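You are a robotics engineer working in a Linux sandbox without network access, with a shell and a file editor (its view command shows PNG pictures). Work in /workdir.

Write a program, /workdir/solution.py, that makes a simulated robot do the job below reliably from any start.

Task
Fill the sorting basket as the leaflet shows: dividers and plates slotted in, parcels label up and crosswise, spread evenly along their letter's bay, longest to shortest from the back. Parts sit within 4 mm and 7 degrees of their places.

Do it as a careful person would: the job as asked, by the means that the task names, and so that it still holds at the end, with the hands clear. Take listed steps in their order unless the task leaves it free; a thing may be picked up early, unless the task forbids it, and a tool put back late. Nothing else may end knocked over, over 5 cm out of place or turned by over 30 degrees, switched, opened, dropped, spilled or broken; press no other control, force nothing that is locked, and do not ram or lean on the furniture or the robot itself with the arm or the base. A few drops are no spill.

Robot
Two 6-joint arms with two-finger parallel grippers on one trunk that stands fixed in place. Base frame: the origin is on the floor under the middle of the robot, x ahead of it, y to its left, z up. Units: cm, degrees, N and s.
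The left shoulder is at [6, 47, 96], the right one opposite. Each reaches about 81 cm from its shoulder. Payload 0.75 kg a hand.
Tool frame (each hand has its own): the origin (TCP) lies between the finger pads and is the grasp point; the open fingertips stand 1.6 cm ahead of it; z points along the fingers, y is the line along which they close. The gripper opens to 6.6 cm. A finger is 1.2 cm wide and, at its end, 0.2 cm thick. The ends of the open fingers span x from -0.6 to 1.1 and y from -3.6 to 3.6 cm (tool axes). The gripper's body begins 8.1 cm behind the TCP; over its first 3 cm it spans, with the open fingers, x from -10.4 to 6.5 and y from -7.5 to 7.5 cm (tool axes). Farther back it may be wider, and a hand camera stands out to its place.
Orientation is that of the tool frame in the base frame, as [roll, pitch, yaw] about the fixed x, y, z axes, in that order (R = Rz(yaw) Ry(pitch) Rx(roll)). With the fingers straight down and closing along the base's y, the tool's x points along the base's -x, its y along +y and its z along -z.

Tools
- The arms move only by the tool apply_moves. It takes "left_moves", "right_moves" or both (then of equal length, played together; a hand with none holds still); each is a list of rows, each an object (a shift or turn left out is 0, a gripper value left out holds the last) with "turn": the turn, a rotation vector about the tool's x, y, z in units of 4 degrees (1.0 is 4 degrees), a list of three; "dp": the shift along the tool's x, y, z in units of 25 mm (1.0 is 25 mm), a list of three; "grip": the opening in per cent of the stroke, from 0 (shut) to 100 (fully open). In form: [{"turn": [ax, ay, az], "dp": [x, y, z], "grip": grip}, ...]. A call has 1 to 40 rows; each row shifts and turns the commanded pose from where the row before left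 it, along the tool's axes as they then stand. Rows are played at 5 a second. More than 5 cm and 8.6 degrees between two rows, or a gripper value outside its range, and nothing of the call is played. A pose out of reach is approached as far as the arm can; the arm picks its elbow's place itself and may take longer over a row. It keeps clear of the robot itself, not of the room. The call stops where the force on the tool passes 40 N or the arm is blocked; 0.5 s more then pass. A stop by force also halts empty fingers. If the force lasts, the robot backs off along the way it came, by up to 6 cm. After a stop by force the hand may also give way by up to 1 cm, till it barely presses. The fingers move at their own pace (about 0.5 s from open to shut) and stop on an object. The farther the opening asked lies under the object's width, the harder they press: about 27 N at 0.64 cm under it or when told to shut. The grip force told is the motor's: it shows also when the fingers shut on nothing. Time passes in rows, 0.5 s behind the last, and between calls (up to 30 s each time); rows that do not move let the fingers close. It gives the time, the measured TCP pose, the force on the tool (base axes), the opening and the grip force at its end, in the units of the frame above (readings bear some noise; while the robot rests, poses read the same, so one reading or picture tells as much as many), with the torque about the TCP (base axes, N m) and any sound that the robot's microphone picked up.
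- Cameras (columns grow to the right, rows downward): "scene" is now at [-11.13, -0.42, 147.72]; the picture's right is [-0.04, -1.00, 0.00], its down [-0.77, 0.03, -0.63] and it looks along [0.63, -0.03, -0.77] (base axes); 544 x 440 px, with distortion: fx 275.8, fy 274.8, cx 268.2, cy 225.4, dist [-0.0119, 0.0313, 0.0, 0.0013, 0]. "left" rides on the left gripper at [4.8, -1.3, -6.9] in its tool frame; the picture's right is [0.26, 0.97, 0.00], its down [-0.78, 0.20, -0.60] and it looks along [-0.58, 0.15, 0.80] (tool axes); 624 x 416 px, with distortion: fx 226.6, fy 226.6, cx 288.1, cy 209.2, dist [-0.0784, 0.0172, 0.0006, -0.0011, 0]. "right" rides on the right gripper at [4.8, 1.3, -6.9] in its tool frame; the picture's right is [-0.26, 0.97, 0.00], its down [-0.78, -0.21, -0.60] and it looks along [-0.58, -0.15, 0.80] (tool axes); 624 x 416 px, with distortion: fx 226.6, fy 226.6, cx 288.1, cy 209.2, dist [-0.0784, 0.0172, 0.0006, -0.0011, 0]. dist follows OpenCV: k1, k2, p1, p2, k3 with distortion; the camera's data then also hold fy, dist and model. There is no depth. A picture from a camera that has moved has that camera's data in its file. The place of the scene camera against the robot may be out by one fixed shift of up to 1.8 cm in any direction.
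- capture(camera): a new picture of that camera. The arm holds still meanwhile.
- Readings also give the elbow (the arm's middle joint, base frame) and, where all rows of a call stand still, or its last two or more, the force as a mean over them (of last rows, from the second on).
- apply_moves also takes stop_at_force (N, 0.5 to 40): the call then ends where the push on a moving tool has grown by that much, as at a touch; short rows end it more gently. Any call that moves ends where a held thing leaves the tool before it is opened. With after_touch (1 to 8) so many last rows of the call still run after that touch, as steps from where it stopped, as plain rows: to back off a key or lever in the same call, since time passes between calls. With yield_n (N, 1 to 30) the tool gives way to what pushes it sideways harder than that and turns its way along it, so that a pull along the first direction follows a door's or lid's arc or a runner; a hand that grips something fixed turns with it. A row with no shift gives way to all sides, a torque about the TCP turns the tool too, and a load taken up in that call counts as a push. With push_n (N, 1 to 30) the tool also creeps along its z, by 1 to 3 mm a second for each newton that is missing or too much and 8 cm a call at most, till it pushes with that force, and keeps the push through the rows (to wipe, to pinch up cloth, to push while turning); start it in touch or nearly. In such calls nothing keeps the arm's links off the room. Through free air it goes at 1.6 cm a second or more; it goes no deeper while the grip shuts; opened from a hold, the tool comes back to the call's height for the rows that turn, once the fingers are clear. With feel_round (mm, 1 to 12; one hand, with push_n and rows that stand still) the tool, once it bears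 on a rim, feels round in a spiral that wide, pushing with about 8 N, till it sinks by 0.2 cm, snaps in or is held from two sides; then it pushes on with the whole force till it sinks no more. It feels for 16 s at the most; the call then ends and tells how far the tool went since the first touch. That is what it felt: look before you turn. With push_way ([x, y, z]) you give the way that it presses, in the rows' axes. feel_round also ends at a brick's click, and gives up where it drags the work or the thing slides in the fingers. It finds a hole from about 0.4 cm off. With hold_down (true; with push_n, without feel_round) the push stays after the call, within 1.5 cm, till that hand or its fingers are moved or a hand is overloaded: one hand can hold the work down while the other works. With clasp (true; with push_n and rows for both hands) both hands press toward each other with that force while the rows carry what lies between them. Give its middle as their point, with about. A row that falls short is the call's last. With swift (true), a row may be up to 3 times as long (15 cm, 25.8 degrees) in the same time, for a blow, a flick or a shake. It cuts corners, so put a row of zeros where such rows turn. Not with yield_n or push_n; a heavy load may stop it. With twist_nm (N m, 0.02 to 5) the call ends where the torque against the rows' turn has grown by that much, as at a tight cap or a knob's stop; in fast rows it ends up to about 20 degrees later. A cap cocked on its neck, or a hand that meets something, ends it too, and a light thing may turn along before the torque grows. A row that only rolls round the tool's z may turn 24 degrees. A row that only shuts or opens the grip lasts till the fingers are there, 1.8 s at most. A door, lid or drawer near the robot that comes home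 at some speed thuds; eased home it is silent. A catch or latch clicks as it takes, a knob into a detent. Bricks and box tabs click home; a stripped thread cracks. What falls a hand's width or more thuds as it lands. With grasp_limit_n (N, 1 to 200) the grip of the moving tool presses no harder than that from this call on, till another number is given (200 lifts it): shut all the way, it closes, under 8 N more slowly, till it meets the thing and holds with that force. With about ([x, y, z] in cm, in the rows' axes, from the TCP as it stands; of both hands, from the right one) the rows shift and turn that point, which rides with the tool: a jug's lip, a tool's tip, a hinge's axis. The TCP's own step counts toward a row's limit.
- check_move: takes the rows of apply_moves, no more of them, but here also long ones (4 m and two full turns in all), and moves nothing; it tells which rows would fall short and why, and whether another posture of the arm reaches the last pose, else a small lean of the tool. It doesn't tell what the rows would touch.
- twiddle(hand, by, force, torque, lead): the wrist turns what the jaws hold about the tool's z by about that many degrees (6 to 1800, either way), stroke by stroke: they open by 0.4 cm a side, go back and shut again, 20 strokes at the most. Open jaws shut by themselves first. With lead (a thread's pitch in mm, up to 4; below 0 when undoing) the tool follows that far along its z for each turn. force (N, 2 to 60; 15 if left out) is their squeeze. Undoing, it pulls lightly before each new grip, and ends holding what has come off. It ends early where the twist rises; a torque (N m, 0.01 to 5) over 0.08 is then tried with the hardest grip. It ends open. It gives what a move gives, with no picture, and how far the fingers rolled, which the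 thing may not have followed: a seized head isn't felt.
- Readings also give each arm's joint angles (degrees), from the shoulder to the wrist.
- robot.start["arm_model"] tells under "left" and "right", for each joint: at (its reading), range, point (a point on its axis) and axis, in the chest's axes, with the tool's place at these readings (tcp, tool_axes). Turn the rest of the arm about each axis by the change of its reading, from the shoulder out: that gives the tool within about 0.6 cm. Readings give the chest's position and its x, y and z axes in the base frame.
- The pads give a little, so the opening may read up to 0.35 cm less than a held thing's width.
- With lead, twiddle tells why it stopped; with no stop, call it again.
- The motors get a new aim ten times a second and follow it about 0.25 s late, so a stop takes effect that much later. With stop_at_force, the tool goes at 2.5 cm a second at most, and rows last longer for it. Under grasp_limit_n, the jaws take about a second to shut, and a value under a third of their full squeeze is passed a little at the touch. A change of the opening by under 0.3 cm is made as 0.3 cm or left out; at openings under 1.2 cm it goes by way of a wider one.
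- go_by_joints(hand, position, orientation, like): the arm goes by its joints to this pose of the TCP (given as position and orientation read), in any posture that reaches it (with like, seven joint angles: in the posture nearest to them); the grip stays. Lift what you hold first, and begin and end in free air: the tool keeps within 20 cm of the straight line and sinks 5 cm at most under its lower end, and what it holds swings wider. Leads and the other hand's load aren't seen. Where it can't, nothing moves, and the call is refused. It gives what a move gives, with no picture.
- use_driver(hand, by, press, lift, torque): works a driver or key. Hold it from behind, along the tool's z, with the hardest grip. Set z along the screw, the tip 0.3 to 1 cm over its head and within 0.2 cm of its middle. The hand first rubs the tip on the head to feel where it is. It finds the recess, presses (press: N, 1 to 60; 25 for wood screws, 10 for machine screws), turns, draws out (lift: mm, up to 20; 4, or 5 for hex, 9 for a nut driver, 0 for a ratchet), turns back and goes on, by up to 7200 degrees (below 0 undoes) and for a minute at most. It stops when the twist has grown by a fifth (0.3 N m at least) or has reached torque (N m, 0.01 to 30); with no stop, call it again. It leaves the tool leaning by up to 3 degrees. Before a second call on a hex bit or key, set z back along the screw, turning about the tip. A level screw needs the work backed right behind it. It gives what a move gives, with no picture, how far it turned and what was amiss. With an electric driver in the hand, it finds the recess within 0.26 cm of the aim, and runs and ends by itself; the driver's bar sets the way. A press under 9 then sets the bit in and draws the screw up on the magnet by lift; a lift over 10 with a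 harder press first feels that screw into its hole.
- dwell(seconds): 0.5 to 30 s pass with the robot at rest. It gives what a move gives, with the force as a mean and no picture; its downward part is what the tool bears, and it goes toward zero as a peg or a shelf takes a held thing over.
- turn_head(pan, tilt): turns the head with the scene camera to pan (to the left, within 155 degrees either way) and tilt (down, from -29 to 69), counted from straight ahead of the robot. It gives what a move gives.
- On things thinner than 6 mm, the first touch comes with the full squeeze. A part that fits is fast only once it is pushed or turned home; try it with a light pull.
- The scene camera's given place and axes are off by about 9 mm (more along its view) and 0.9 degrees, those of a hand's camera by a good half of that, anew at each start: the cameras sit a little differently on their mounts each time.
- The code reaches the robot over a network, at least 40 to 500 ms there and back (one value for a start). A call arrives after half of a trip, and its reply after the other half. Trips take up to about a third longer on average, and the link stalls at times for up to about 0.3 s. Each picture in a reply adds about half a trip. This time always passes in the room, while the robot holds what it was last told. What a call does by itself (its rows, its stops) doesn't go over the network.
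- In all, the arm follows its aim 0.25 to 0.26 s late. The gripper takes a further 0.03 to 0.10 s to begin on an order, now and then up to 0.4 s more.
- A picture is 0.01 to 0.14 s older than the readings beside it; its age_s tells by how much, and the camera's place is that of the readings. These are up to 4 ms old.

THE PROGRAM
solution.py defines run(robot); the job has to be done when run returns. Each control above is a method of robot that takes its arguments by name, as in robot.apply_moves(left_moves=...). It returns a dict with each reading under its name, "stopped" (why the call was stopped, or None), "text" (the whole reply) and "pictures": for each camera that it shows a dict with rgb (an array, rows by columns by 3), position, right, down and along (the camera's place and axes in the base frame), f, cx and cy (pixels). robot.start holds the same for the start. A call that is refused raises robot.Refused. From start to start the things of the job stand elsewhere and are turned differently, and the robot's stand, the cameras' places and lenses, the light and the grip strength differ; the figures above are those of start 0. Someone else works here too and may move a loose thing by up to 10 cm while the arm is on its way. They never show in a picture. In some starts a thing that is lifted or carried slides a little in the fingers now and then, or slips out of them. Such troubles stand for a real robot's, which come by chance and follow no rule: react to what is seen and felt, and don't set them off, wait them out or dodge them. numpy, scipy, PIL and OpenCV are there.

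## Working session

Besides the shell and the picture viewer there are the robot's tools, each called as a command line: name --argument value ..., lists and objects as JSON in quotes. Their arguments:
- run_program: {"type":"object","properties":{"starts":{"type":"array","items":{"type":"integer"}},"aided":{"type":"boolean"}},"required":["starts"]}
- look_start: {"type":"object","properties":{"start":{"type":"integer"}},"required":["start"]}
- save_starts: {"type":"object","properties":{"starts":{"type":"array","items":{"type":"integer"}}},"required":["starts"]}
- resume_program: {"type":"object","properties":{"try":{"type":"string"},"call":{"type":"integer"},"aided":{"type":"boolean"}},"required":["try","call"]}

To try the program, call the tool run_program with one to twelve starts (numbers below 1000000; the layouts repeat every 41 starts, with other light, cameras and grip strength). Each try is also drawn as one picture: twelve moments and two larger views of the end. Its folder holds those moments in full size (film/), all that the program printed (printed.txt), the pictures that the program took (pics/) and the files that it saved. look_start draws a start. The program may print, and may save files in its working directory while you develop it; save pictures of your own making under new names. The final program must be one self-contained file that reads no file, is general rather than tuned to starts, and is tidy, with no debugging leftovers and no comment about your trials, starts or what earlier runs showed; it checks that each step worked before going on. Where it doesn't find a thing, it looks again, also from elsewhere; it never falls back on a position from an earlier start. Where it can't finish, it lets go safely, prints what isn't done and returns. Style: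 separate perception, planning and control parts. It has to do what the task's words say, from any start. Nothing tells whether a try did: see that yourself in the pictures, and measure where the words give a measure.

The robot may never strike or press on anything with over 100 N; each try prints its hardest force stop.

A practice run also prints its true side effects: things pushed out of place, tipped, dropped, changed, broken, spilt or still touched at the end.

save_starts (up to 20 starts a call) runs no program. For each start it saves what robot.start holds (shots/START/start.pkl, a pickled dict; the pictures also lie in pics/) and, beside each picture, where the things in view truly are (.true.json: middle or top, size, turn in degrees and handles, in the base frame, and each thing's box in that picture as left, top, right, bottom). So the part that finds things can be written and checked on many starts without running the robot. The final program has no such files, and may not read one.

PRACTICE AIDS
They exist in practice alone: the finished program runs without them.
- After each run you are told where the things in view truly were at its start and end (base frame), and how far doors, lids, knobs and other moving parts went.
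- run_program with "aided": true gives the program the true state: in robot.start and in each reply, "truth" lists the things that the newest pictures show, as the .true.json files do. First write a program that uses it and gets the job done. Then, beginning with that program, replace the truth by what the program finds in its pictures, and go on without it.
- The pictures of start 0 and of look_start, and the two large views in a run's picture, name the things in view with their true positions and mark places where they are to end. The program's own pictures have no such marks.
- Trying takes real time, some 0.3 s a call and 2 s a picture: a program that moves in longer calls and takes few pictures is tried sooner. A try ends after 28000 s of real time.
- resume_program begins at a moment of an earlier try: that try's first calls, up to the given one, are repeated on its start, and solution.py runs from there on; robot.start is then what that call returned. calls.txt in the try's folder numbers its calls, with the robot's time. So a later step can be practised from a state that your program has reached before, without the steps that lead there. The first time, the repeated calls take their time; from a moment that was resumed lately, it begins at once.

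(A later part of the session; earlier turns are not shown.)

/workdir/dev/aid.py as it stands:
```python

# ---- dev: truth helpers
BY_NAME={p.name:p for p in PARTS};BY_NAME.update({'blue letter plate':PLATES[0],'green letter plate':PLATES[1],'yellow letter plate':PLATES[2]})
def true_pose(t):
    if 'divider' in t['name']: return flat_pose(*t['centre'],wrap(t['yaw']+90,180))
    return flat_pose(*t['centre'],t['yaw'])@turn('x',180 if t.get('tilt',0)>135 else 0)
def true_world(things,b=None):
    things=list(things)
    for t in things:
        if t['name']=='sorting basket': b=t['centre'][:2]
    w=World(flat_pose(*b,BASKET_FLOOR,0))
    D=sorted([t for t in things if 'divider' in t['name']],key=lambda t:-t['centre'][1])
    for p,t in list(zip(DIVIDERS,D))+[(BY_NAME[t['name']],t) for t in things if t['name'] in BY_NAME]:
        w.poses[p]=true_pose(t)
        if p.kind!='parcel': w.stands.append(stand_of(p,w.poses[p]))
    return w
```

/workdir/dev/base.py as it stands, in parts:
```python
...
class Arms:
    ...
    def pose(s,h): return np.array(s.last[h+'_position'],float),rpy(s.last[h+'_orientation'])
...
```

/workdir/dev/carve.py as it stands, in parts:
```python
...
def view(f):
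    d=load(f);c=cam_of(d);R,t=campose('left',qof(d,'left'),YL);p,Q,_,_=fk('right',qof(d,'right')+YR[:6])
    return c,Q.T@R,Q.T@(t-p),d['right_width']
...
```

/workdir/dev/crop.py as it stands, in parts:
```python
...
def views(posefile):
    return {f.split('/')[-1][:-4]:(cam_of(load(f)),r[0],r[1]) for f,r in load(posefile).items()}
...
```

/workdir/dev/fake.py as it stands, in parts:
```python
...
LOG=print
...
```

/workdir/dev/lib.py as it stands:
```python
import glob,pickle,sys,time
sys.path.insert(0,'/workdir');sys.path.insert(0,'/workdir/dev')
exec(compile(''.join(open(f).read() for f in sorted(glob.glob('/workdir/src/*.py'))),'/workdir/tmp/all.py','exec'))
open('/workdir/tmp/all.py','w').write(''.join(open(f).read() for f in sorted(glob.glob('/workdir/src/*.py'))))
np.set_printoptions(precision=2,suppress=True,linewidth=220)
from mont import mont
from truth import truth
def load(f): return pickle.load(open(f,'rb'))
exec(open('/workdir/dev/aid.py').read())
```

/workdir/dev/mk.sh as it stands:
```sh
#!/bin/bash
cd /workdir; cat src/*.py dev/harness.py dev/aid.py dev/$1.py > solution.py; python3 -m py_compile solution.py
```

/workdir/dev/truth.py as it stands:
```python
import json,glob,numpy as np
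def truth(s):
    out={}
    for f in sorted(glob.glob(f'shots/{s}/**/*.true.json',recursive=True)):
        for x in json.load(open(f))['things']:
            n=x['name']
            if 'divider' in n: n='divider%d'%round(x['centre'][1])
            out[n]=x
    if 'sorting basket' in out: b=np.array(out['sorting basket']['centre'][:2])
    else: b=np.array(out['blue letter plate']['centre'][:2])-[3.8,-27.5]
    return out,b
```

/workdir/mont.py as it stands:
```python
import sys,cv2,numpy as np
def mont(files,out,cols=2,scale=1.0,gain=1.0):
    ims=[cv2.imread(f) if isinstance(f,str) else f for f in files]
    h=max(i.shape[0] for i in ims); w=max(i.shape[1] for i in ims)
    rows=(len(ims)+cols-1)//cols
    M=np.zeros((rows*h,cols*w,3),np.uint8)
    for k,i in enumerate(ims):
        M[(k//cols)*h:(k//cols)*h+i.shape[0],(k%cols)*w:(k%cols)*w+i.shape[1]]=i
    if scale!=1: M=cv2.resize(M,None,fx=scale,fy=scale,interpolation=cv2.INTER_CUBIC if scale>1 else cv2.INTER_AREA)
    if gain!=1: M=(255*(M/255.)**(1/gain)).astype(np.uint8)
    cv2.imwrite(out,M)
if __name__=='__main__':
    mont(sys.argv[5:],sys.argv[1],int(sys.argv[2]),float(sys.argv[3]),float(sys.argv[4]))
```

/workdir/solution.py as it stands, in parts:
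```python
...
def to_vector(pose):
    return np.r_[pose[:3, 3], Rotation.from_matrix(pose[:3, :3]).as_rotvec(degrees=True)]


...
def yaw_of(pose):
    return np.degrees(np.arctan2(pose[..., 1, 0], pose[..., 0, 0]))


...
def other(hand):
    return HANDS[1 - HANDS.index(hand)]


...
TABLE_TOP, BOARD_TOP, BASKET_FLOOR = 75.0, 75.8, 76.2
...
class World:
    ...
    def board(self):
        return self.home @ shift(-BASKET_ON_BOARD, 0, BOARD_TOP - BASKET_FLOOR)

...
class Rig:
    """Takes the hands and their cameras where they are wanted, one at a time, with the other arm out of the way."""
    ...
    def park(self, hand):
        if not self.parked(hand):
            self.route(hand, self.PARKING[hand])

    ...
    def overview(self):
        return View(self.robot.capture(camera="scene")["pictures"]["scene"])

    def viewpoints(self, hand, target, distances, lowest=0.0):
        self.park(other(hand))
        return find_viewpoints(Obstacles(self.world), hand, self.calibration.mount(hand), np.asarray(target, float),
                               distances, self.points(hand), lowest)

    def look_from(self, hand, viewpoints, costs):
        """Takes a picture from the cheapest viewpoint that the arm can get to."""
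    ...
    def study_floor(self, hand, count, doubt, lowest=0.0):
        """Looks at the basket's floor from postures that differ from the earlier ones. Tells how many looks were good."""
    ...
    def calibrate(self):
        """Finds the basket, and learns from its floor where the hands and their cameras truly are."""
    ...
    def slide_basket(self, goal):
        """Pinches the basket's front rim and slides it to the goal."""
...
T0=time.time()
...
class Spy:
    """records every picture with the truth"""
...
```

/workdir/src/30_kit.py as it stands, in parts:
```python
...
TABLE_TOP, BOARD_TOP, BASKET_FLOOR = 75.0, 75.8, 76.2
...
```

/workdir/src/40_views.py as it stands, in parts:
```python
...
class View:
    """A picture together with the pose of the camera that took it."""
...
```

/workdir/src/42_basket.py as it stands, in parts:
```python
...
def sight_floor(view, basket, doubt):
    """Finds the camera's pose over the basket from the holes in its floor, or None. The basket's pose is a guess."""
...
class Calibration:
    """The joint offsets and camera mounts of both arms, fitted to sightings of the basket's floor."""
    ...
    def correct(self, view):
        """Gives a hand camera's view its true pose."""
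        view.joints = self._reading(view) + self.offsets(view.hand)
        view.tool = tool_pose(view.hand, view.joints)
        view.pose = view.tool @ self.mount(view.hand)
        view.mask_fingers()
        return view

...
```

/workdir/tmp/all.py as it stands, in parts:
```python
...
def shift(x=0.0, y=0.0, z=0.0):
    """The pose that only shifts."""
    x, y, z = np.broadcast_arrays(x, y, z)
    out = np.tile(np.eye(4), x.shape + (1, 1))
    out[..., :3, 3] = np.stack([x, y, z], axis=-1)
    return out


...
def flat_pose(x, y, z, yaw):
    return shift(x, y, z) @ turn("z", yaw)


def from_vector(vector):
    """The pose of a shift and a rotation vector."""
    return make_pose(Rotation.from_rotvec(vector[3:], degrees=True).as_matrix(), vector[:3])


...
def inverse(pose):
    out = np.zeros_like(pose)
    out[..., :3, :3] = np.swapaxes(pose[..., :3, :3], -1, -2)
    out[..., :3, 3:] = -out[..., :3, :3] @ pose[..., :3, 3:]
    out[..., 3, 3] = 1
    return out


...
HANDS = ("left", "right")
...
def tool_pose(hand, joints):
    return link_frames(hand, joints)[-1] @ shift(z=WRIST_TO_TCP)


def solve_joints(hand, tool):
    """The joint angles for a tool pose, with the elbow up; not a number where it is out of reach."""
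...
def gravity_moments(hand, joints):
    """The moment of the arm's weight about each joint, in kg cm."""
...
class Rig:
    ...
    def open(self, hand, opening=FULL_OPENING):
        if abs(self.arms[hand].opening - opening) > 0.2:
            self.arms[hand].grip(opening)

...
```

```bash
cd /workdir && cat >> dev/lib.py <<'EOF'
def views_of(d,tag=None):
    out=[]
    for f in sorted(glob.glob(d+'/v*.pkl')):
        r=load(f);r['n']=int(f[-7:-4])
        if tag is None or r['tag'].startswith(tag): out.append(r)
    return out
def view_of(r,errors=None):
    if r['cam']=='scene': return View(r['pic'])
    C=Calibration.__new__(Calibration);C.told_mount=r['told_mount'];C.errors=errors or r['errors']
    return C.correct(View(r['pic'],r['cam'],r['opening'][r['cam']]))
EOF
cat > dev/t3.py <<'EOF'
exec(open('/workdir/dev/lib.py').read())
for s in (0,4,9,20):
    R=views_of(f'runs/013_start{s}','cal');T,b=truth(s);last=views_of(f'runs/013_start{s}')[-1]
    for h in HANDS:
        S=[sight_floor(view_of(r,last['errors']),last['basket'],2) for r in R if r['cam']==h]
        M=last['told_mount'][h];q=np.array([solve_joints(h,x.view.told_pose@inverse(M)) for x in S]);cam=np.array([x.camera for x in S]);mid=shift(*np.array([x.middle for x in S]).T)
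        B=flat_pose(*b,BASKET_FLOOR,0);G=gravity_moments(h,q)
        def mis(v,free):
            v=v*free
            c=shift(*v[12:15])@tool_pose(h,q+v[:6]+G*np.r_[0,v[15:17],v[17],v[18],0]/[1,80,50,10,10,1])@M@from_vector(v[6:12])
            off=inverse(B@mid)@c@inverse(cam)@mid
            return np.r_[off[:,:3,3].ravel()/.06,np.degrees(off[:,[2,0,1],[1,2,0]]).ravel()/.13,v/np.r_[Calibration.DOUBT,[1]*3,[1]*4]]
        for name,free in (('base',[1]*12+[0]*7),('xy',[1]*14+[0]*5),('xyz',[1]*15+[0]*4),('sag',[1]*12+[0]*3+[1]*4)):
            r=least_squares(mis,np.zeros(19),args=(np.array(free),));print(s,h[0],name,'%.1f %.1f'%((r.fun[:-19]**2).sum(),(r.fun[-19:]**2).sum()),r.x*free)
EOF
python3 dev/t3.py
```

```text
0 l base 456.2 15.3 [-0.9  -1.06  1.95  4.18 -3.1   3.92 -0.09  0.42 -0.98 -0.04 -0.33 -0.54  0.    0.    0.    0.    0.    0.    0.  ]
0 l xy 18.3 14.2 [-1.85  0.37 -0.59  4.48 -2.59  3.08 -0.15  0.12 -0.75 -0.24 -0.21 -0.38 -1.58  0.08  0.    0.    0.    0.    0.  ]
0 l xyz 18.3 14.2 [-1.85  0.38 -0.6   4.48 -2.59  3.08 -0.15  0.11 -0.75 -0.24 -0.21 -0.38 -1.58  0.08  0.    0.    0.    0.    0.  ]
0 l sag 324.7 21.7 [-0.99 -3.77  3.26  4.27 -3.07  3.77 -0.09  0.14 -0.49 -0.06 -0.35 -0.54  0.   -0.   -0.    1.1  -0.39  1.18 -0.03]
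0 r base 40.9 4.0 [-0.54 -0.94  1.53  2.04 -1.55 -0.12 -0.01  0.11  0.93  0.19 -0.25 -0.19  0.    0.    0.    0.    0.    0.    0.  ]
0 r xy 7.8 3.7 [-0.93 -0.27  0.49  2.19 -1.34 -0.5   0.01  0.06  0.9   0.07 -0.28 -0.25 -0.55  0.01  0.    0.    0.    0.    0.  ]
0 r xyz 6.7 4.1 [-0.95 -0.22  0.51  2.19 -1.41 -0.51  0.03  0.01  1.02  0.07 -0.29 -0.26 -0.61 -0.02  0.18  0.    0.    0.    0.  ]
0 r sag 29.1 4.5 [-0.54 -1.53  1.03  2.04 -1.48 -0.12 -0.    0.09  0.98  0.18 -0.23 -0.18 -0.    0.   -0.    0.3   0.53  0.16 -0.39]
4 l base 75.1 6.0 [ 0.07  0.82 -1.07 -0.78  1.53  3.22  0.27 -0.25  1.17 -0.09  0.23 -0.1   0.    0.    0.    0.    0.    0.    0.  ]
4 l xy 4.5 6.5 [ 0.48  0.12 -0.03 -0.89  1.4   3.58  0.26 -0.25  1.17 -0.05  0.17 -0.17  0.65  0.06  0.    0.    0.    0.    0.  ]
4 l xyz 4.2 6.4 [ 0.48  0.08 -0.04 -0.89  1.43  3.58  0.25 -0.23  1.14 -0.06  0.17 -0.17  0.67  0.04 -0.08  0.    0.    0.    0.  ]
4 l sag 48.9 6.4 [ 0.06  1.46 -0.79 -0.78  1.43  3.22  0.26 -0.18  1.09 -0.07  0.22 -0.11 -0.    0.    0.   -0.25 -0.48 -0.19  0.56]
4 r base 81.1 5.2 [ 0.82 -0.82  1.43 -1.11 -2.58 -1.73  0.06  0.51 -0.23 -0.29  0.23  0.03  0.    0.    0.    0.    0.    0.    0.  ]
4 r xy 4.4 4.6 [ 0.53  0.36 -0.53 -1.07 -2.1  -1.91  0.15  0.31 -0.2  -0.46  0.1  -0.09 -0.79 -0.23  0.    0.    0.    0.    0.  ]
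4 r xyz 3.4 4.7 [ 0.54  0.49 -0.56 -1.07 -2.19 -1.92  0.13  0.25 -0.08 -0.45  0.1  -0.09 -0.85 -0.3   0.24  0.    0.    0.    0.  ]
4 r sag 45.3 7.8 [ 0.79 -2.7   1.65 -1.04 -2.37 -1.77  0.07  0.29  0.11 -0.3   0.27  0.05  0.   -0.   -0.    0.74  0.31  0.92 -0.44]
9 l base 6.0 2.6 [-0.52  0.15  0.04  0.8   0.43 -0.02  0.54  0.31 -0.08  0.04 -0.32 -0.3   0.    0.    0.    0.    0.    0.    0.  ]
9 l xy 5.3 2.6 [-0.53  0.06  0.16  0.81  0.42 -0.03  0.53  0.31 -0.06  0.05 -0.32 -0.3   0.03 -0.04  0.    0.    0.    0.    0.  ]
9 l xyz 4.7 2.5 [-0.54  0.19  0.13  0.8   0.32 -0.04  0.54  0.27  0.01  0.05 -0.32 -0.29 -0.02 -0.01  0.2   0.    0.    0.    0.  ]
9 l sag 4.7 2.9 [-0.51  0.27  0.45  0.79  0.39 -0.01  0.54  0.34 -0.13  0.04 -0.31 -0.29  0.   -0.   -0.   -0.03 -0.35 -0.21 -0.07]
9 r base 75.0 13.4 [ 0.1   2.22 -2.93 -1.67  3.77 -2.15  0.56  0.75 -0.85  0.17 -0.05 -0.27  0.    0.    0.    0.    0.    0.    0.  ]
9 r xy 7.8 8.5 [ 0.76  0.39 -0.5  -1.85  3.45 -1.52  0.47  0.61 -0.46  0.28  0.05 -0.14  0.93  0.06  0.    0.    0.    0.    0.  ]
9 r xyz 7.7 7.8 [ 0.72  0.51 -0.42 -1.84  3.26 -1.55  0.48  0.55 -0.35  0.29  0.05 -0.14  0.85  0.03  0.27  0.    0.    0.    0.  ]
9 r sag 52.0 18.2 [ 0.1   3.85 -3.17 -1.66  3.79 -2.14  0.55  0.82 -0.95  0.19 -0.07 -0.29  0.    0.   -0.   -0.85 -0.05 -0.66  0.13]
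20 l base 11.8 6.0 [ 0.76  0.08  0.04 -1.79 -0.98 -1.1   0.65 -0.6  -0.43 -0.4  -0.29 -0.2   0.    0.    0.    0.    0.    0.    0.  ]
20 l xy 4.4 5.7 [ 0.28  0.18 -0.05 -1.72 -0.96 -1.51  0.62 -0.58 -0.48 -0.38 -0.18 -0.09 -0.46 -0.27  0.    0.    0.    0.    0.  ]
20 l xyz 4.4 5.7 [ 0.28  0.2  -0.06 -1.72 -0.97 -1.51  0.62 -0.58 -0.47 -0.38 -0.18 -0.09 -0.46 -0.27  0.03  0.    0.    0.    0.  ]
20 l sag 10.0 6.3 [ 0.76 -0.28 -0.23 -1.79 -1.   -1.09  0.65 -0.63 -0.37 -0.4  -0.3  -0.21 -0.    0.    0.    0.16  0.28  0.16  0.15]
20 r base 113.5 7.7 [-0.81  0.7  -0.73  0.63  1.56 -3.98 -0.14 -0.18  0.57 -0.65  0.29 -0.08  0.    0.    0.    0.    0.    0.    0.  ]
20 r xy 7.2 6.7 [-0.11 -0.19  0.55  0.68  1.34 -3.34 -0.08 -0.19  0.65 -0.63  0.32 -0.02  0.85 -0.07  0.    0.    0.    0.    0.  ]
20 r xyz 6.1 6.8 [-0.09 -0.09  0.56  0.68  1.22 -3.32 -0.08 -0.23  0.71 -0.63  0.32 -0.01  0.83 -0.11  0.17  0.    0.    0.    0.  ]
20 r sag 62.9 9.3 [-0.82  1.91 -0.7   0.65  1.43 -3.98 -0.12 -0.09  0.41 -0.66  0.29 -0.08 -0.    0.    0.   -0.7  -0.06 -0.77 -0.25]
```

```bash
cd /workdir
cat >> dev/aid.py <<'EOF'
def gauge(home,b): return home@inverse(flat_pose(b[0],b[1],BASKET_FLOOR,0))
def guarded(f):
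    def run(robot):
        try: f(robot)
        except Exception: LOG(traceback.format_exc()[-1500:])
    return run
def seed_world(S,w):
    T=S.truth;b=T['sorting basket']['centre'][:2];S.G=gauge(w.home,b);tw=true_world(T.values(),b)
    w.poses={p:S.G@q for p,q in tw.poses.items()};w.stands=[(S.G@q,h) for q,h in tw.stands]
EOF
cat > dev/e8.py <<'EOF'
@guarded
def run(robot):
    S=Spy(robot);rig=Rig(S);S.rig=rig
    ti=rig.take_in
    def take(view,doubt):
        s=sight_floor(view,rig.world.basket,doubt)
        e=s and to_vector(inverse(rig.world.basket)@view.pose@inverse(s.camera))
        r=ti(view,doubt)
        if S.tag!='cal' or not r: LOG(S.n-1,view.hand[0],s and (s.holes,round(s.lead)),e,r,rig.world.basket[:2,3],'%.2f'%yaw_of(rig.world.basket))
        return r
    rig.take_in=take
    S.tag='cal';rig.calibrate();w=rig.world
    for h in HANDS: rig.park(h)
    S.tag='scene';rig.overview()
    seed_world(S,w)
    S.tag='survey'
    for h in HANDS:
        spots=[(-11,29),(-11,41),(1,41),(1,29),(13,29),(13,41),(17,10)] if h=='left' else [(-11,-28),(-8,-38),(8,-38),(2,-27),(12,-27)]
        for x,y in spots:
            try:
                o=rig.viewpoints(h,(w.board@shift(x,y,3))[:3,3],(22,26,31),BOARD_TOP+15)
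                rig.look_from(h,o,0.2*o.distance+0.002*o.tilt**2)
            except Trouble as e: LOG(x,y,e)
    S.tag='slide';b=w.basket[:2,3]
    goal=w.home@shift(max(40-b[0],-13),np.clip(-3-b[1],-2,2))
    h=rig.slide_basket(goal);LOG('goal',goal[:2,3],yaw_of(goal))
    for k in (h,other(h)): rig.study_floor(k,2,2.0)
    LOG(S.t,time.time()-T0)
    h=rig.slide_basket(w.home);rig.study_floor(h,1,2.0);rig.park(h);LOG('home',w.home[:2,3],yaw_of(w.home))
EOF
dev/mk.sh e8
```

```text
(no output)
```

run_program --starts '[0,4,12,9]' --aided true

```text
start 0: the program ran to its end; ended at 220 s after 109 calls; force stops 0; side effects: none; picture: runs/014_start0/film.png
truly, at the start (base frame, cm): basket divider middle [55.0, -35.0, 79.7], turned -90.0 degrees; basket divider middle [55.0, -40.2, 79.7], turned -90.0 degrees; blue letter plate middle [60.0, -26.5, 78.5], turned -90.0 degrees; green letter plate middle [69.0, -26.5, 78.5], turned -90.0 degrees; yellow letter plate middle [64.5, -26.5, 78.5], turned -90.0 degrees; thick parcel middle [62.4, 43.0, 77.8], turned 108.0 degrees; flat parcel middle [50.5, -27.0, 76.7], turned -98.0 degrees; roll parcel middle [41.5, 27.5, 77.0], turned -78.0 degrees; tiny parcel middle [66.4, 29.2, 76.7], turned -94.0 degrees; long parcel middle [41.5, 38.5, 77.3], turned -95.0 degrees; short parcel middle [59.2, 27.8, 77.1], turned -86.0 degrees; slim parcel middle [52.4, 36.7, 76.8], turned -155.0 degrees; wide parcel middle [41.5, -27.0, 77.1], turned -83.0 degrees; square parcel middle [50.3, 28.5, 77.4], turned -94.0 degrees; stubby parcel middle [70.7, 39.5, 77.2], turned 0.0 degrees; sorting basket middle [56.2, 1.0, 82.2], turned -90.0 degrees
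truly, at the end (base frame, cm): basket divider middle [55.0, -35.0, 79.7], turned -90.0 degrees; basket divider middle [55.0, -40.2, 79.7], turned -90.0 degrees; blue letter plate middle [60.0, -26.5, 78.5], turned -90.0 degrees; green letter plate middle [69.0, -26.5, 78.5], turned -90.0 degrees; yellow letter plate middle [64.5, -26.5, 78.5], turned -90.0 degrees; thick parcel middle [62.4, 43.0, 77.8], turned 108.0 degrees; flat parcel middle [50.5, -27.0, 76.7], turned -98.0 degrees; roll parcel middle [41.5, 27.5, 77.0], turned -78.0 degrees; tiny parcel middle [66.4, 29.2, 76.7], turned -94.0 degrees; long parcel middle [41.5, 38.5, 77.3], turned -95.0 degrees; short parcel middle [59.2, 27.8, 77.1], turned -86.0 degrees; slim parcel middle [52.4, 36.7, 76.8], turned -155.0 degrees; wide parcel middle [41.5, -27.0, 77.1], turned -83.0 degrees; square parcel middle [50.3, 28.5, 77.4], turned -94.0 degrees; stubby parcel middle [70.7, 39.5, 77.2], turned 0.0 degrees
truly, parts that move: left drawer of the table slides from 0 (shut) to 310 (open) mm: 0 at the start, 0 to 0 on the way, 0 at the end; right drawer of the table slides from 0 (shut) to 310 (open) mm: 0 at the start, 0 to 0 on the way, 0 at the end

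start 4: the program ran to its end; ended at 280 s after 110 calls; force stops 0; side effects: none; picture: runs/014_start4/film.png
truly, at the start (base frame, cm): basket divider middle [60.0, -35.0, 79.7], turned -90.0 degrees; basket divider middle [60.0, -40.2, 79.7], turned -90.0 degrees; blue letter plate middle [65.0, -26.5, 78.5], turned -90.0 degrees; green letter plate middle [74.0, -26.5, 78.5], turned -90.0 degrees; yellow letter plate middle [69.5, -26.5, 78.5], turned -90.0 degrees; thick parcel middle [65.8, 39.9, 77.8], turned -116.0 degrees; flat parcel middle [55.5, -27.0, 76.7], turned -98.0 degrees; roll parcel middle [46.5, 27.5, 77.0], turned -78.0 degrees; long parcel middle [46.5, 38.5, 77.3], turned -95.0 degrees; short parcel middle [62.6, 27.2, 77.1], turned -74.0 degrees; slim parcel middle [56.6, 42.9, 76.8], turned 18.0 degrees; wide parcel middle [46.5, -27.0, 77.1], turned -83.0 degrees; square parcel middle [55.3, 28.5, 77.4], turned -94.0 degrees; stubby parcel middle [74.0, 36.9, 77.2], turned -111.0 degrees; sorting basket middle [61.2, 1.0, 82.2], turned -90.0 degrees; parcel kit board middle [60.0, 1.0, 76.9], turned -90.0 degrees
truly, at the end (base frame, cm): basket divider middle [60.0, -35.0, 79.7], turned -90.0 degrees; basket divider middle [60.0, -40.2, 79.7], turned -90.0 degrees; blue letter plate middle [65.0, -26.5, 78.5], turned -90.0 degrees; green letter plate middle [74.0, -26.5, 78.5], turned -90.0 degrees; yellow letter plate middle [69.5, -26.5, 78.5], turned -90.0 degrees; thick parcel middle [65.8, 39.9, 77.8], turned -116.0 degrees; flat parcel middle [55.5, -27.0, 76.7], turned -98.0 degrees; roll parcel middle [46.5, 27.5, 77.0], turned -78.0 degrees; tiny parcel middle [73.0, 27.0, 76.7], turned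 -100.0 degrees; long parcel middle [46.5, 38.5, 77.3], turned -95.0 degrees; short parcel middle [62.6, 27.2, 77.1], turned -74.0 degrees; slim parcel middle [56.6, 42.9, 76.8], turned 18.0 degrees; wide parcel middle [46.5, -27.0, 77.1], turned -83.0 degrees; square parcel middle [55.3, 28.5, 77.4], turned -94.0 degrees; stubby parcel middle [74.0, 36.9, 77.2], turned -111.0 degrees
truly, parts that move: left drawer of the table slides from 0 (shut) to 310 (open) mm: 0 at the start, 0 to 0 on the way, 0 at the end; right drawer of the table slides from 0 (shut) to 310 (open) mm: 0 at the start, 0 to 0 on the way, 0 at the end

start 12: the program ran to its end; ended at 262 s after 106 calls; force stops 0; side effects: none; picture: runs/014_start12/film.png
truly, at the start (base frame, cm): basket divider middle [40.0, -45.0, 79.7], turned -90.0 degrees; basket divider middle [40.0, -50.2, 79.7], turned -90.0 degrees; blue letter plate middle [45.0, -36.5, 78.5], turned -90.0 degrees; green letter plate middle [54.0, -36.5, 78.5], turned -90.0 degrees; yellow letter plate middle [49.5, -36.5, 78.5], turned -90.0 degrees; thick parcel middle [44.0, 28.5, 77.8], turned -84.0 degrees; flat parcel middle [35.5, -37.0, 76.7], turned -98.0 degrees; roll parcel middle [34.3, 24.7, 77.0], turned -177.0 degrees; tiny parcel middle [53.0, 17.0, 76.7], turned -100.0 degrees; long parcel middle [26.5, 28.5, 77.3], turned -95.0 degrees; short parcel middle [44.2, 17.8, 77.1], turned -86.0 degrees; slim parcel middle [35.0, 31.2, 76.8], turned 53.0 degrees; wide parcel middle [26.5, -37.0, 77.1], turned -83.0 degrees; square parcel middle [35.3, 18.5, 77.4], turned -94.0 degrees; stubby parcel middle [55.4, 25.9, 77.2], turned -164.0 degrees; sorting basket middle [41.2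, -9.0, 82.2], turned -90.0 degrees
truly, at the end (base frame, cm): basket divider middle [40.0, -45.0, 79.7], turned -90.0 degrees; basket divider middle [40.0, -50.2, 79.7], turned -90.0 degrees; blue letter plate middle [45.0, -36.5, 78.5], turned -90.0 degrees; green letter plate middle [54.0, -36.5, 78.5], turned -90.0 degrees; yellow letter plate middle [49.5, -36.5, 78.5], turned -90.0 degrees; thick parcel middle [44.0, 28.5, 77.8], turned -84.0 degrees; flat parcel middle [35.5, -37.0, 76.7], turned -98.0 degrees; roll parcel middle [34.3, 24.7, 77.0], turned -177.0 degrees; tiny parcel middle [53.0, 17.0, 76.7], turned -100.0 degrees; long parcel middle [26.5, 28.5, 77.3], turned -95.0 degrees; short parcel middle [44.2, 17.8, 77.1], turned -86.0 degrees; slim parcel middle [35.0, 31.2, 76.8], turned 53.0 degrees; wide parcel middle [26.5, -37.0, 77.1], turned -83.0 degrees; square parcel middle [35.3, 18.5, 77.4], turned -94.0 degrees; stubby parcel middle [55.4, 25.9, 77.2], turned -164.0 degrees

start 9: the program ran to its end; ended at 267 s after 116 calls; force stops 0; side effects: none; picture: runs/014_start9/film.png
truly, at the start (base frame, cm): basket divider middle [50.0, -30.0, 79.7], turned -90.0 degrees; basket divider middle [50.0, -35.2, 79.7], turned -90.0 degrees; blue letter plate middle [55.0, -21.5, 78.5], turned -90.0 degrees; green letter plate middle [64.0, -21.5, 78.5], turned -90.0 degrees; yellow letter plate middle [59.5, -21.5, 78.5], turned -90.0 degrees; thick parcel middle [54.0, 43.5, 77.8], turned -84.0 degrees; flat parcel middle [45.5, -22.0, 76.7], turned -98.0 degrees; roll parcel middle [36.5, 32.5, 77.0], turned -78.0 degrees; tiny parcel middle [59.7, 34.6, 76.7], turned 94.0 degrees; long parcel middle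 [36.5, 43.5, 77.3], turned -95.0 degrees; short parcel middle [54.2, 32.8, 77.1], turned -86.0 degrees; slim parcel middle [44.8, 47.9, 76.8], turned 42.0 degrees; wide parcel middle [36.5, -22.0, 77.1], turned -83.0 degrees; square parcel middle [45.3, 33.5, 77.4], turned -94.0 degrees; stubby parcel middle [66.1, 32.7, 77.2], turned 89.0 degrees; sorting basket middle [51.2, 6.0, 82.2], turned -90.0 degrees
truly, at the end (base frame, cm): basket divider middle [50.0, -30.0, 79.7], turned -90.0 degrees; basket divider middle [50.0, -35.2, 79.7], turned -90.0 degrees; blue letter plate middle [55.0, -21.5, 78.5], turned -90.0 degrees; green letter plate middle [64.0, -21.5, 78.5], turned -90.0 degrees; yellow letter plate middle [59.5, -21.5, 78.5], turned -90.0 degrees; thick parcel middle [54.0, 43.5, 77.8], turned -84.0 degrees; flat parcel middle [45.5, -22.0, 76.7], turned -98.0 degrees; roll parcel middle [36.5, 32.5, 77.0], turned -78.0 degrees; tiny parcel middle [59.7, 34.6, 76.7], turned 94.0 degrees; long parcel middle [36.5, 43.5, 77.3], turned -95.0 degrees; short parcel middle [54.2, 32.8, 77.1], turned -86.0 degrees; slim parcel middle [44.8, 47.9, 76.8], turned 42.0 degrees; wide parcel middle [36.5, -22.0, 77.1], turned -83.0 degrees; square parcel middle [45.3, 33.5, 77.4], turned -94.0 degrees; stubby parcel middle [66.1, 32.7, 77.2], turned 89.0 degrees
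truly, parts that move: left drawer of the table slides from 0 (shut) to 310 (open) mm: 0 at the start, 0 to 0 on the way, 0 at the end; right drawer of the table slides from 0 (shut) to 310 (open) mm: 0 at the start, 0 to 0 on the way, 0 at the end
```

```bash
cd /workdir; for d in runs/014*; do echo $d; cat $d/log.txt; done
```

```text
runs/014_start0
17 10 no viewpoint for the left hand
rim width 1.4
in grip [-0.01 -0.06 -0.02 -0.87 -0.05 -0.52] [0.4, 2.2, -1.0]
goal [44.27 -1.47] -0.6425987097179904
27 l (887, 17) [0.17 0.38 0.07 0.11 0.07 1.6 ] True [44.44 -1.09] 0.96
28 l (890, 18) [-0.01  0.03  0.08  0.11  0.06 -0.05] True [44.43 -1.06] 0.94
29 r (816, 27) [-0.05  0.15  0.01  0.04  0.02 -0.11] True [44.37 -1.01] 0.90
30 r (946, 54) [ 0.03  0.06  0.09  0.03  0.27 -0.11] True [44.38 -0.99] 0.88
178.5 109.21772599220276
rim width 1.4
in grip [ 0.09  0.14 -0.12  0.58 -0.87  1.3 ] [-3.7, 2.3, -1.4]
32 l (758, 30) [-0.09 -0.21  0.04 -0.13  0.05 -1.05] True [57.2   0.17] -1.69
home [57.29  0.39] -0.6425987097179904
runs/014_start12
17 10 no viewpoint for the left hand
rim width 1.43
in grip [ 0.09 -0.15 -0.1  -0.34 -0.15  1.12] [1.4, -0.8, -0.9]
goal [40.   -6.89] 0.10177155045310166
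27 r (874, 30) [-0.13 -0.5   0.01  0.11 -0.11 -2.47] True [39.84 -7.42] -2.41
28 r (829, 35) [ 0.15 -0.04  0.1   0.19  0.22 -0.25] True [39.93 -7.48] -2.50
29 l (950, 36) [ 0.07 -0.17  0.01  0.1  -0.03 -0.06] True [39.92 -7.53] -2.51
30 l (746, 24) [ 0.11 -0.07  0.02  0.14 -0.01 -0.  ] True [39.95 -7.56] -2.51
218.7 126.92033886909485
rim width 1.43
in grip [-0.21  0.3   0.   -0.08 -0.08 -0.61] [-2.9, -0.3, 1.0]
32 r (796, 15) [-0.5   0.47  0.06  0.11  0.31  1.07] True [40.83 -8.41] 1.17
home [41.33 -8.89] 0.10177155045310166
runs/014_start4
17 10 no viewpoint for the left hand
rim width 1.39
in grip [-0.1  -0.17 -0.05  0.14  0.59 -0.09] [1.5, -0.1, -0.9]
goal [48.35 -0.29] 0.9092479671380984
27 l (792, 30) [ 0.24  0.54 -0.02  0.03  0.06  1.47] True [48.59  0.24] 2.38
28 l (866, 43) [ 0.03 -0.    0.    0.07  0.13 -0.02] True [48.6   0.24] 2.37
29 r (731, 25) [ 0.07 -0.04  0.02 -0.04  0.09 -0.05] True [48.64  0.24] 2.38
30 r (646, 35) [ 0.07  0.01 -0.01 -0.14 -0.04 -0.08] True [48.65  0.25] 2.35
230.2 133.08177828788757
rim width 1.39
in grip [0.23 0.48 0.08 1.76 1.5  1.74] [-0.1, -3.1, 4.4]
32 l (787, 32) [-0.42 -0.57  0.02  0.05  0.14 -1.05] True [60.91  1.33] -0.14
home [61.32  1.91] 0.9092479671380984
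runs/014_start9
17 10 no viewpoint for the left hand
rim width 1.37
in grip [-0.33 -0.57 -0.12  0.17  0.88 -0.89] [2.0, 7.1, 12.5]
goal [39.98  3.67] -0.5749440473642348
27 l (807, 28) [ 0.59  0.59  0.1  -0.14  0.22  0.78] True [40.58  4.25] 0.16
28 l (834, 30) [-0.06 -0.04  0.09 -0.08  0.1   0.05] True [40.55  4.25] 0.16
29 r (773, 31) [ 0.04  0.08  0.03 -0.08  0.09 -0.06] True [40.56  4.28] 0.14
30 r (703, 19) [ 0.04 -0.03 -0.06  0.11 -0.23  0.15] True [40.57  4.26] 0.17
215.7 127.17148017883301
rim width 1.42
in grip [ 0.27  0.27 -0.    1.13  0.23  0.8 ] [0.0, -3.1, 2.4]
32 l (709, 12) [-0.46 -0.52  0.    0.01 -0.03 -1.2 ] True [50.25  5.04] -1.77
home [50.72  5.56] -0.5749440473642348
```

```bash
cd /workdir && ls src runs/014_start0 | head -70 | tr '\n' ' '
python3 - <<'EOF'
exec(open('/workdir/dev/lib.py').read())
ims=[]
for s in (0,4,9,12):
    R=views_of(f'runs/014_start{s}');S=[r for r in R if r['tag']=='survey'];L=[r for r in R if r['tag']=='slide']
    ims+=[S[1]['pic']['rgb'][...,::-1],S[4]['pic']['rgb'][...,::-1],S[7]['pic']['rgb'][...,::-1]] 
mont(ims,'tmp/a.png',3,1,1.3)
mont([[r for r in views_of(f'runs/014_start{s}') if r['tag']=='slide'][0]['pic']['rgb'][...,::-1] for s in (0,9)],'tmp/b.png',2,1,1.3)
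EOF
```

```text
runs/014_start0: calls.txt film film.png log.txt pics printed.txt solution.py v000.pkl v001.pkl v002.pkl v003.pkl v004.pkl v005.pkl v006.pkl v007.pkl v008.pkl v009.pkl v010.pkl v011.pkl v012.pkl v013.pkl v014.pkl v015.pkl v016.pkl v017.pkl v018.pkl v019.pkl v020.pkl v021.pkl v022.pkl v023.pkl v024.pkl v025.pkl v026.pkl v027.pkl v028.pkl v029.pkl v030.pkl v031.pkl v032.pkl  src: 10_geometry.py 20_robot.py 30_kit.py 35_world.py 40_views.py 42_basket.py 50_routes.py 52_grips.py 60_arm.py 62_rig.py 
```

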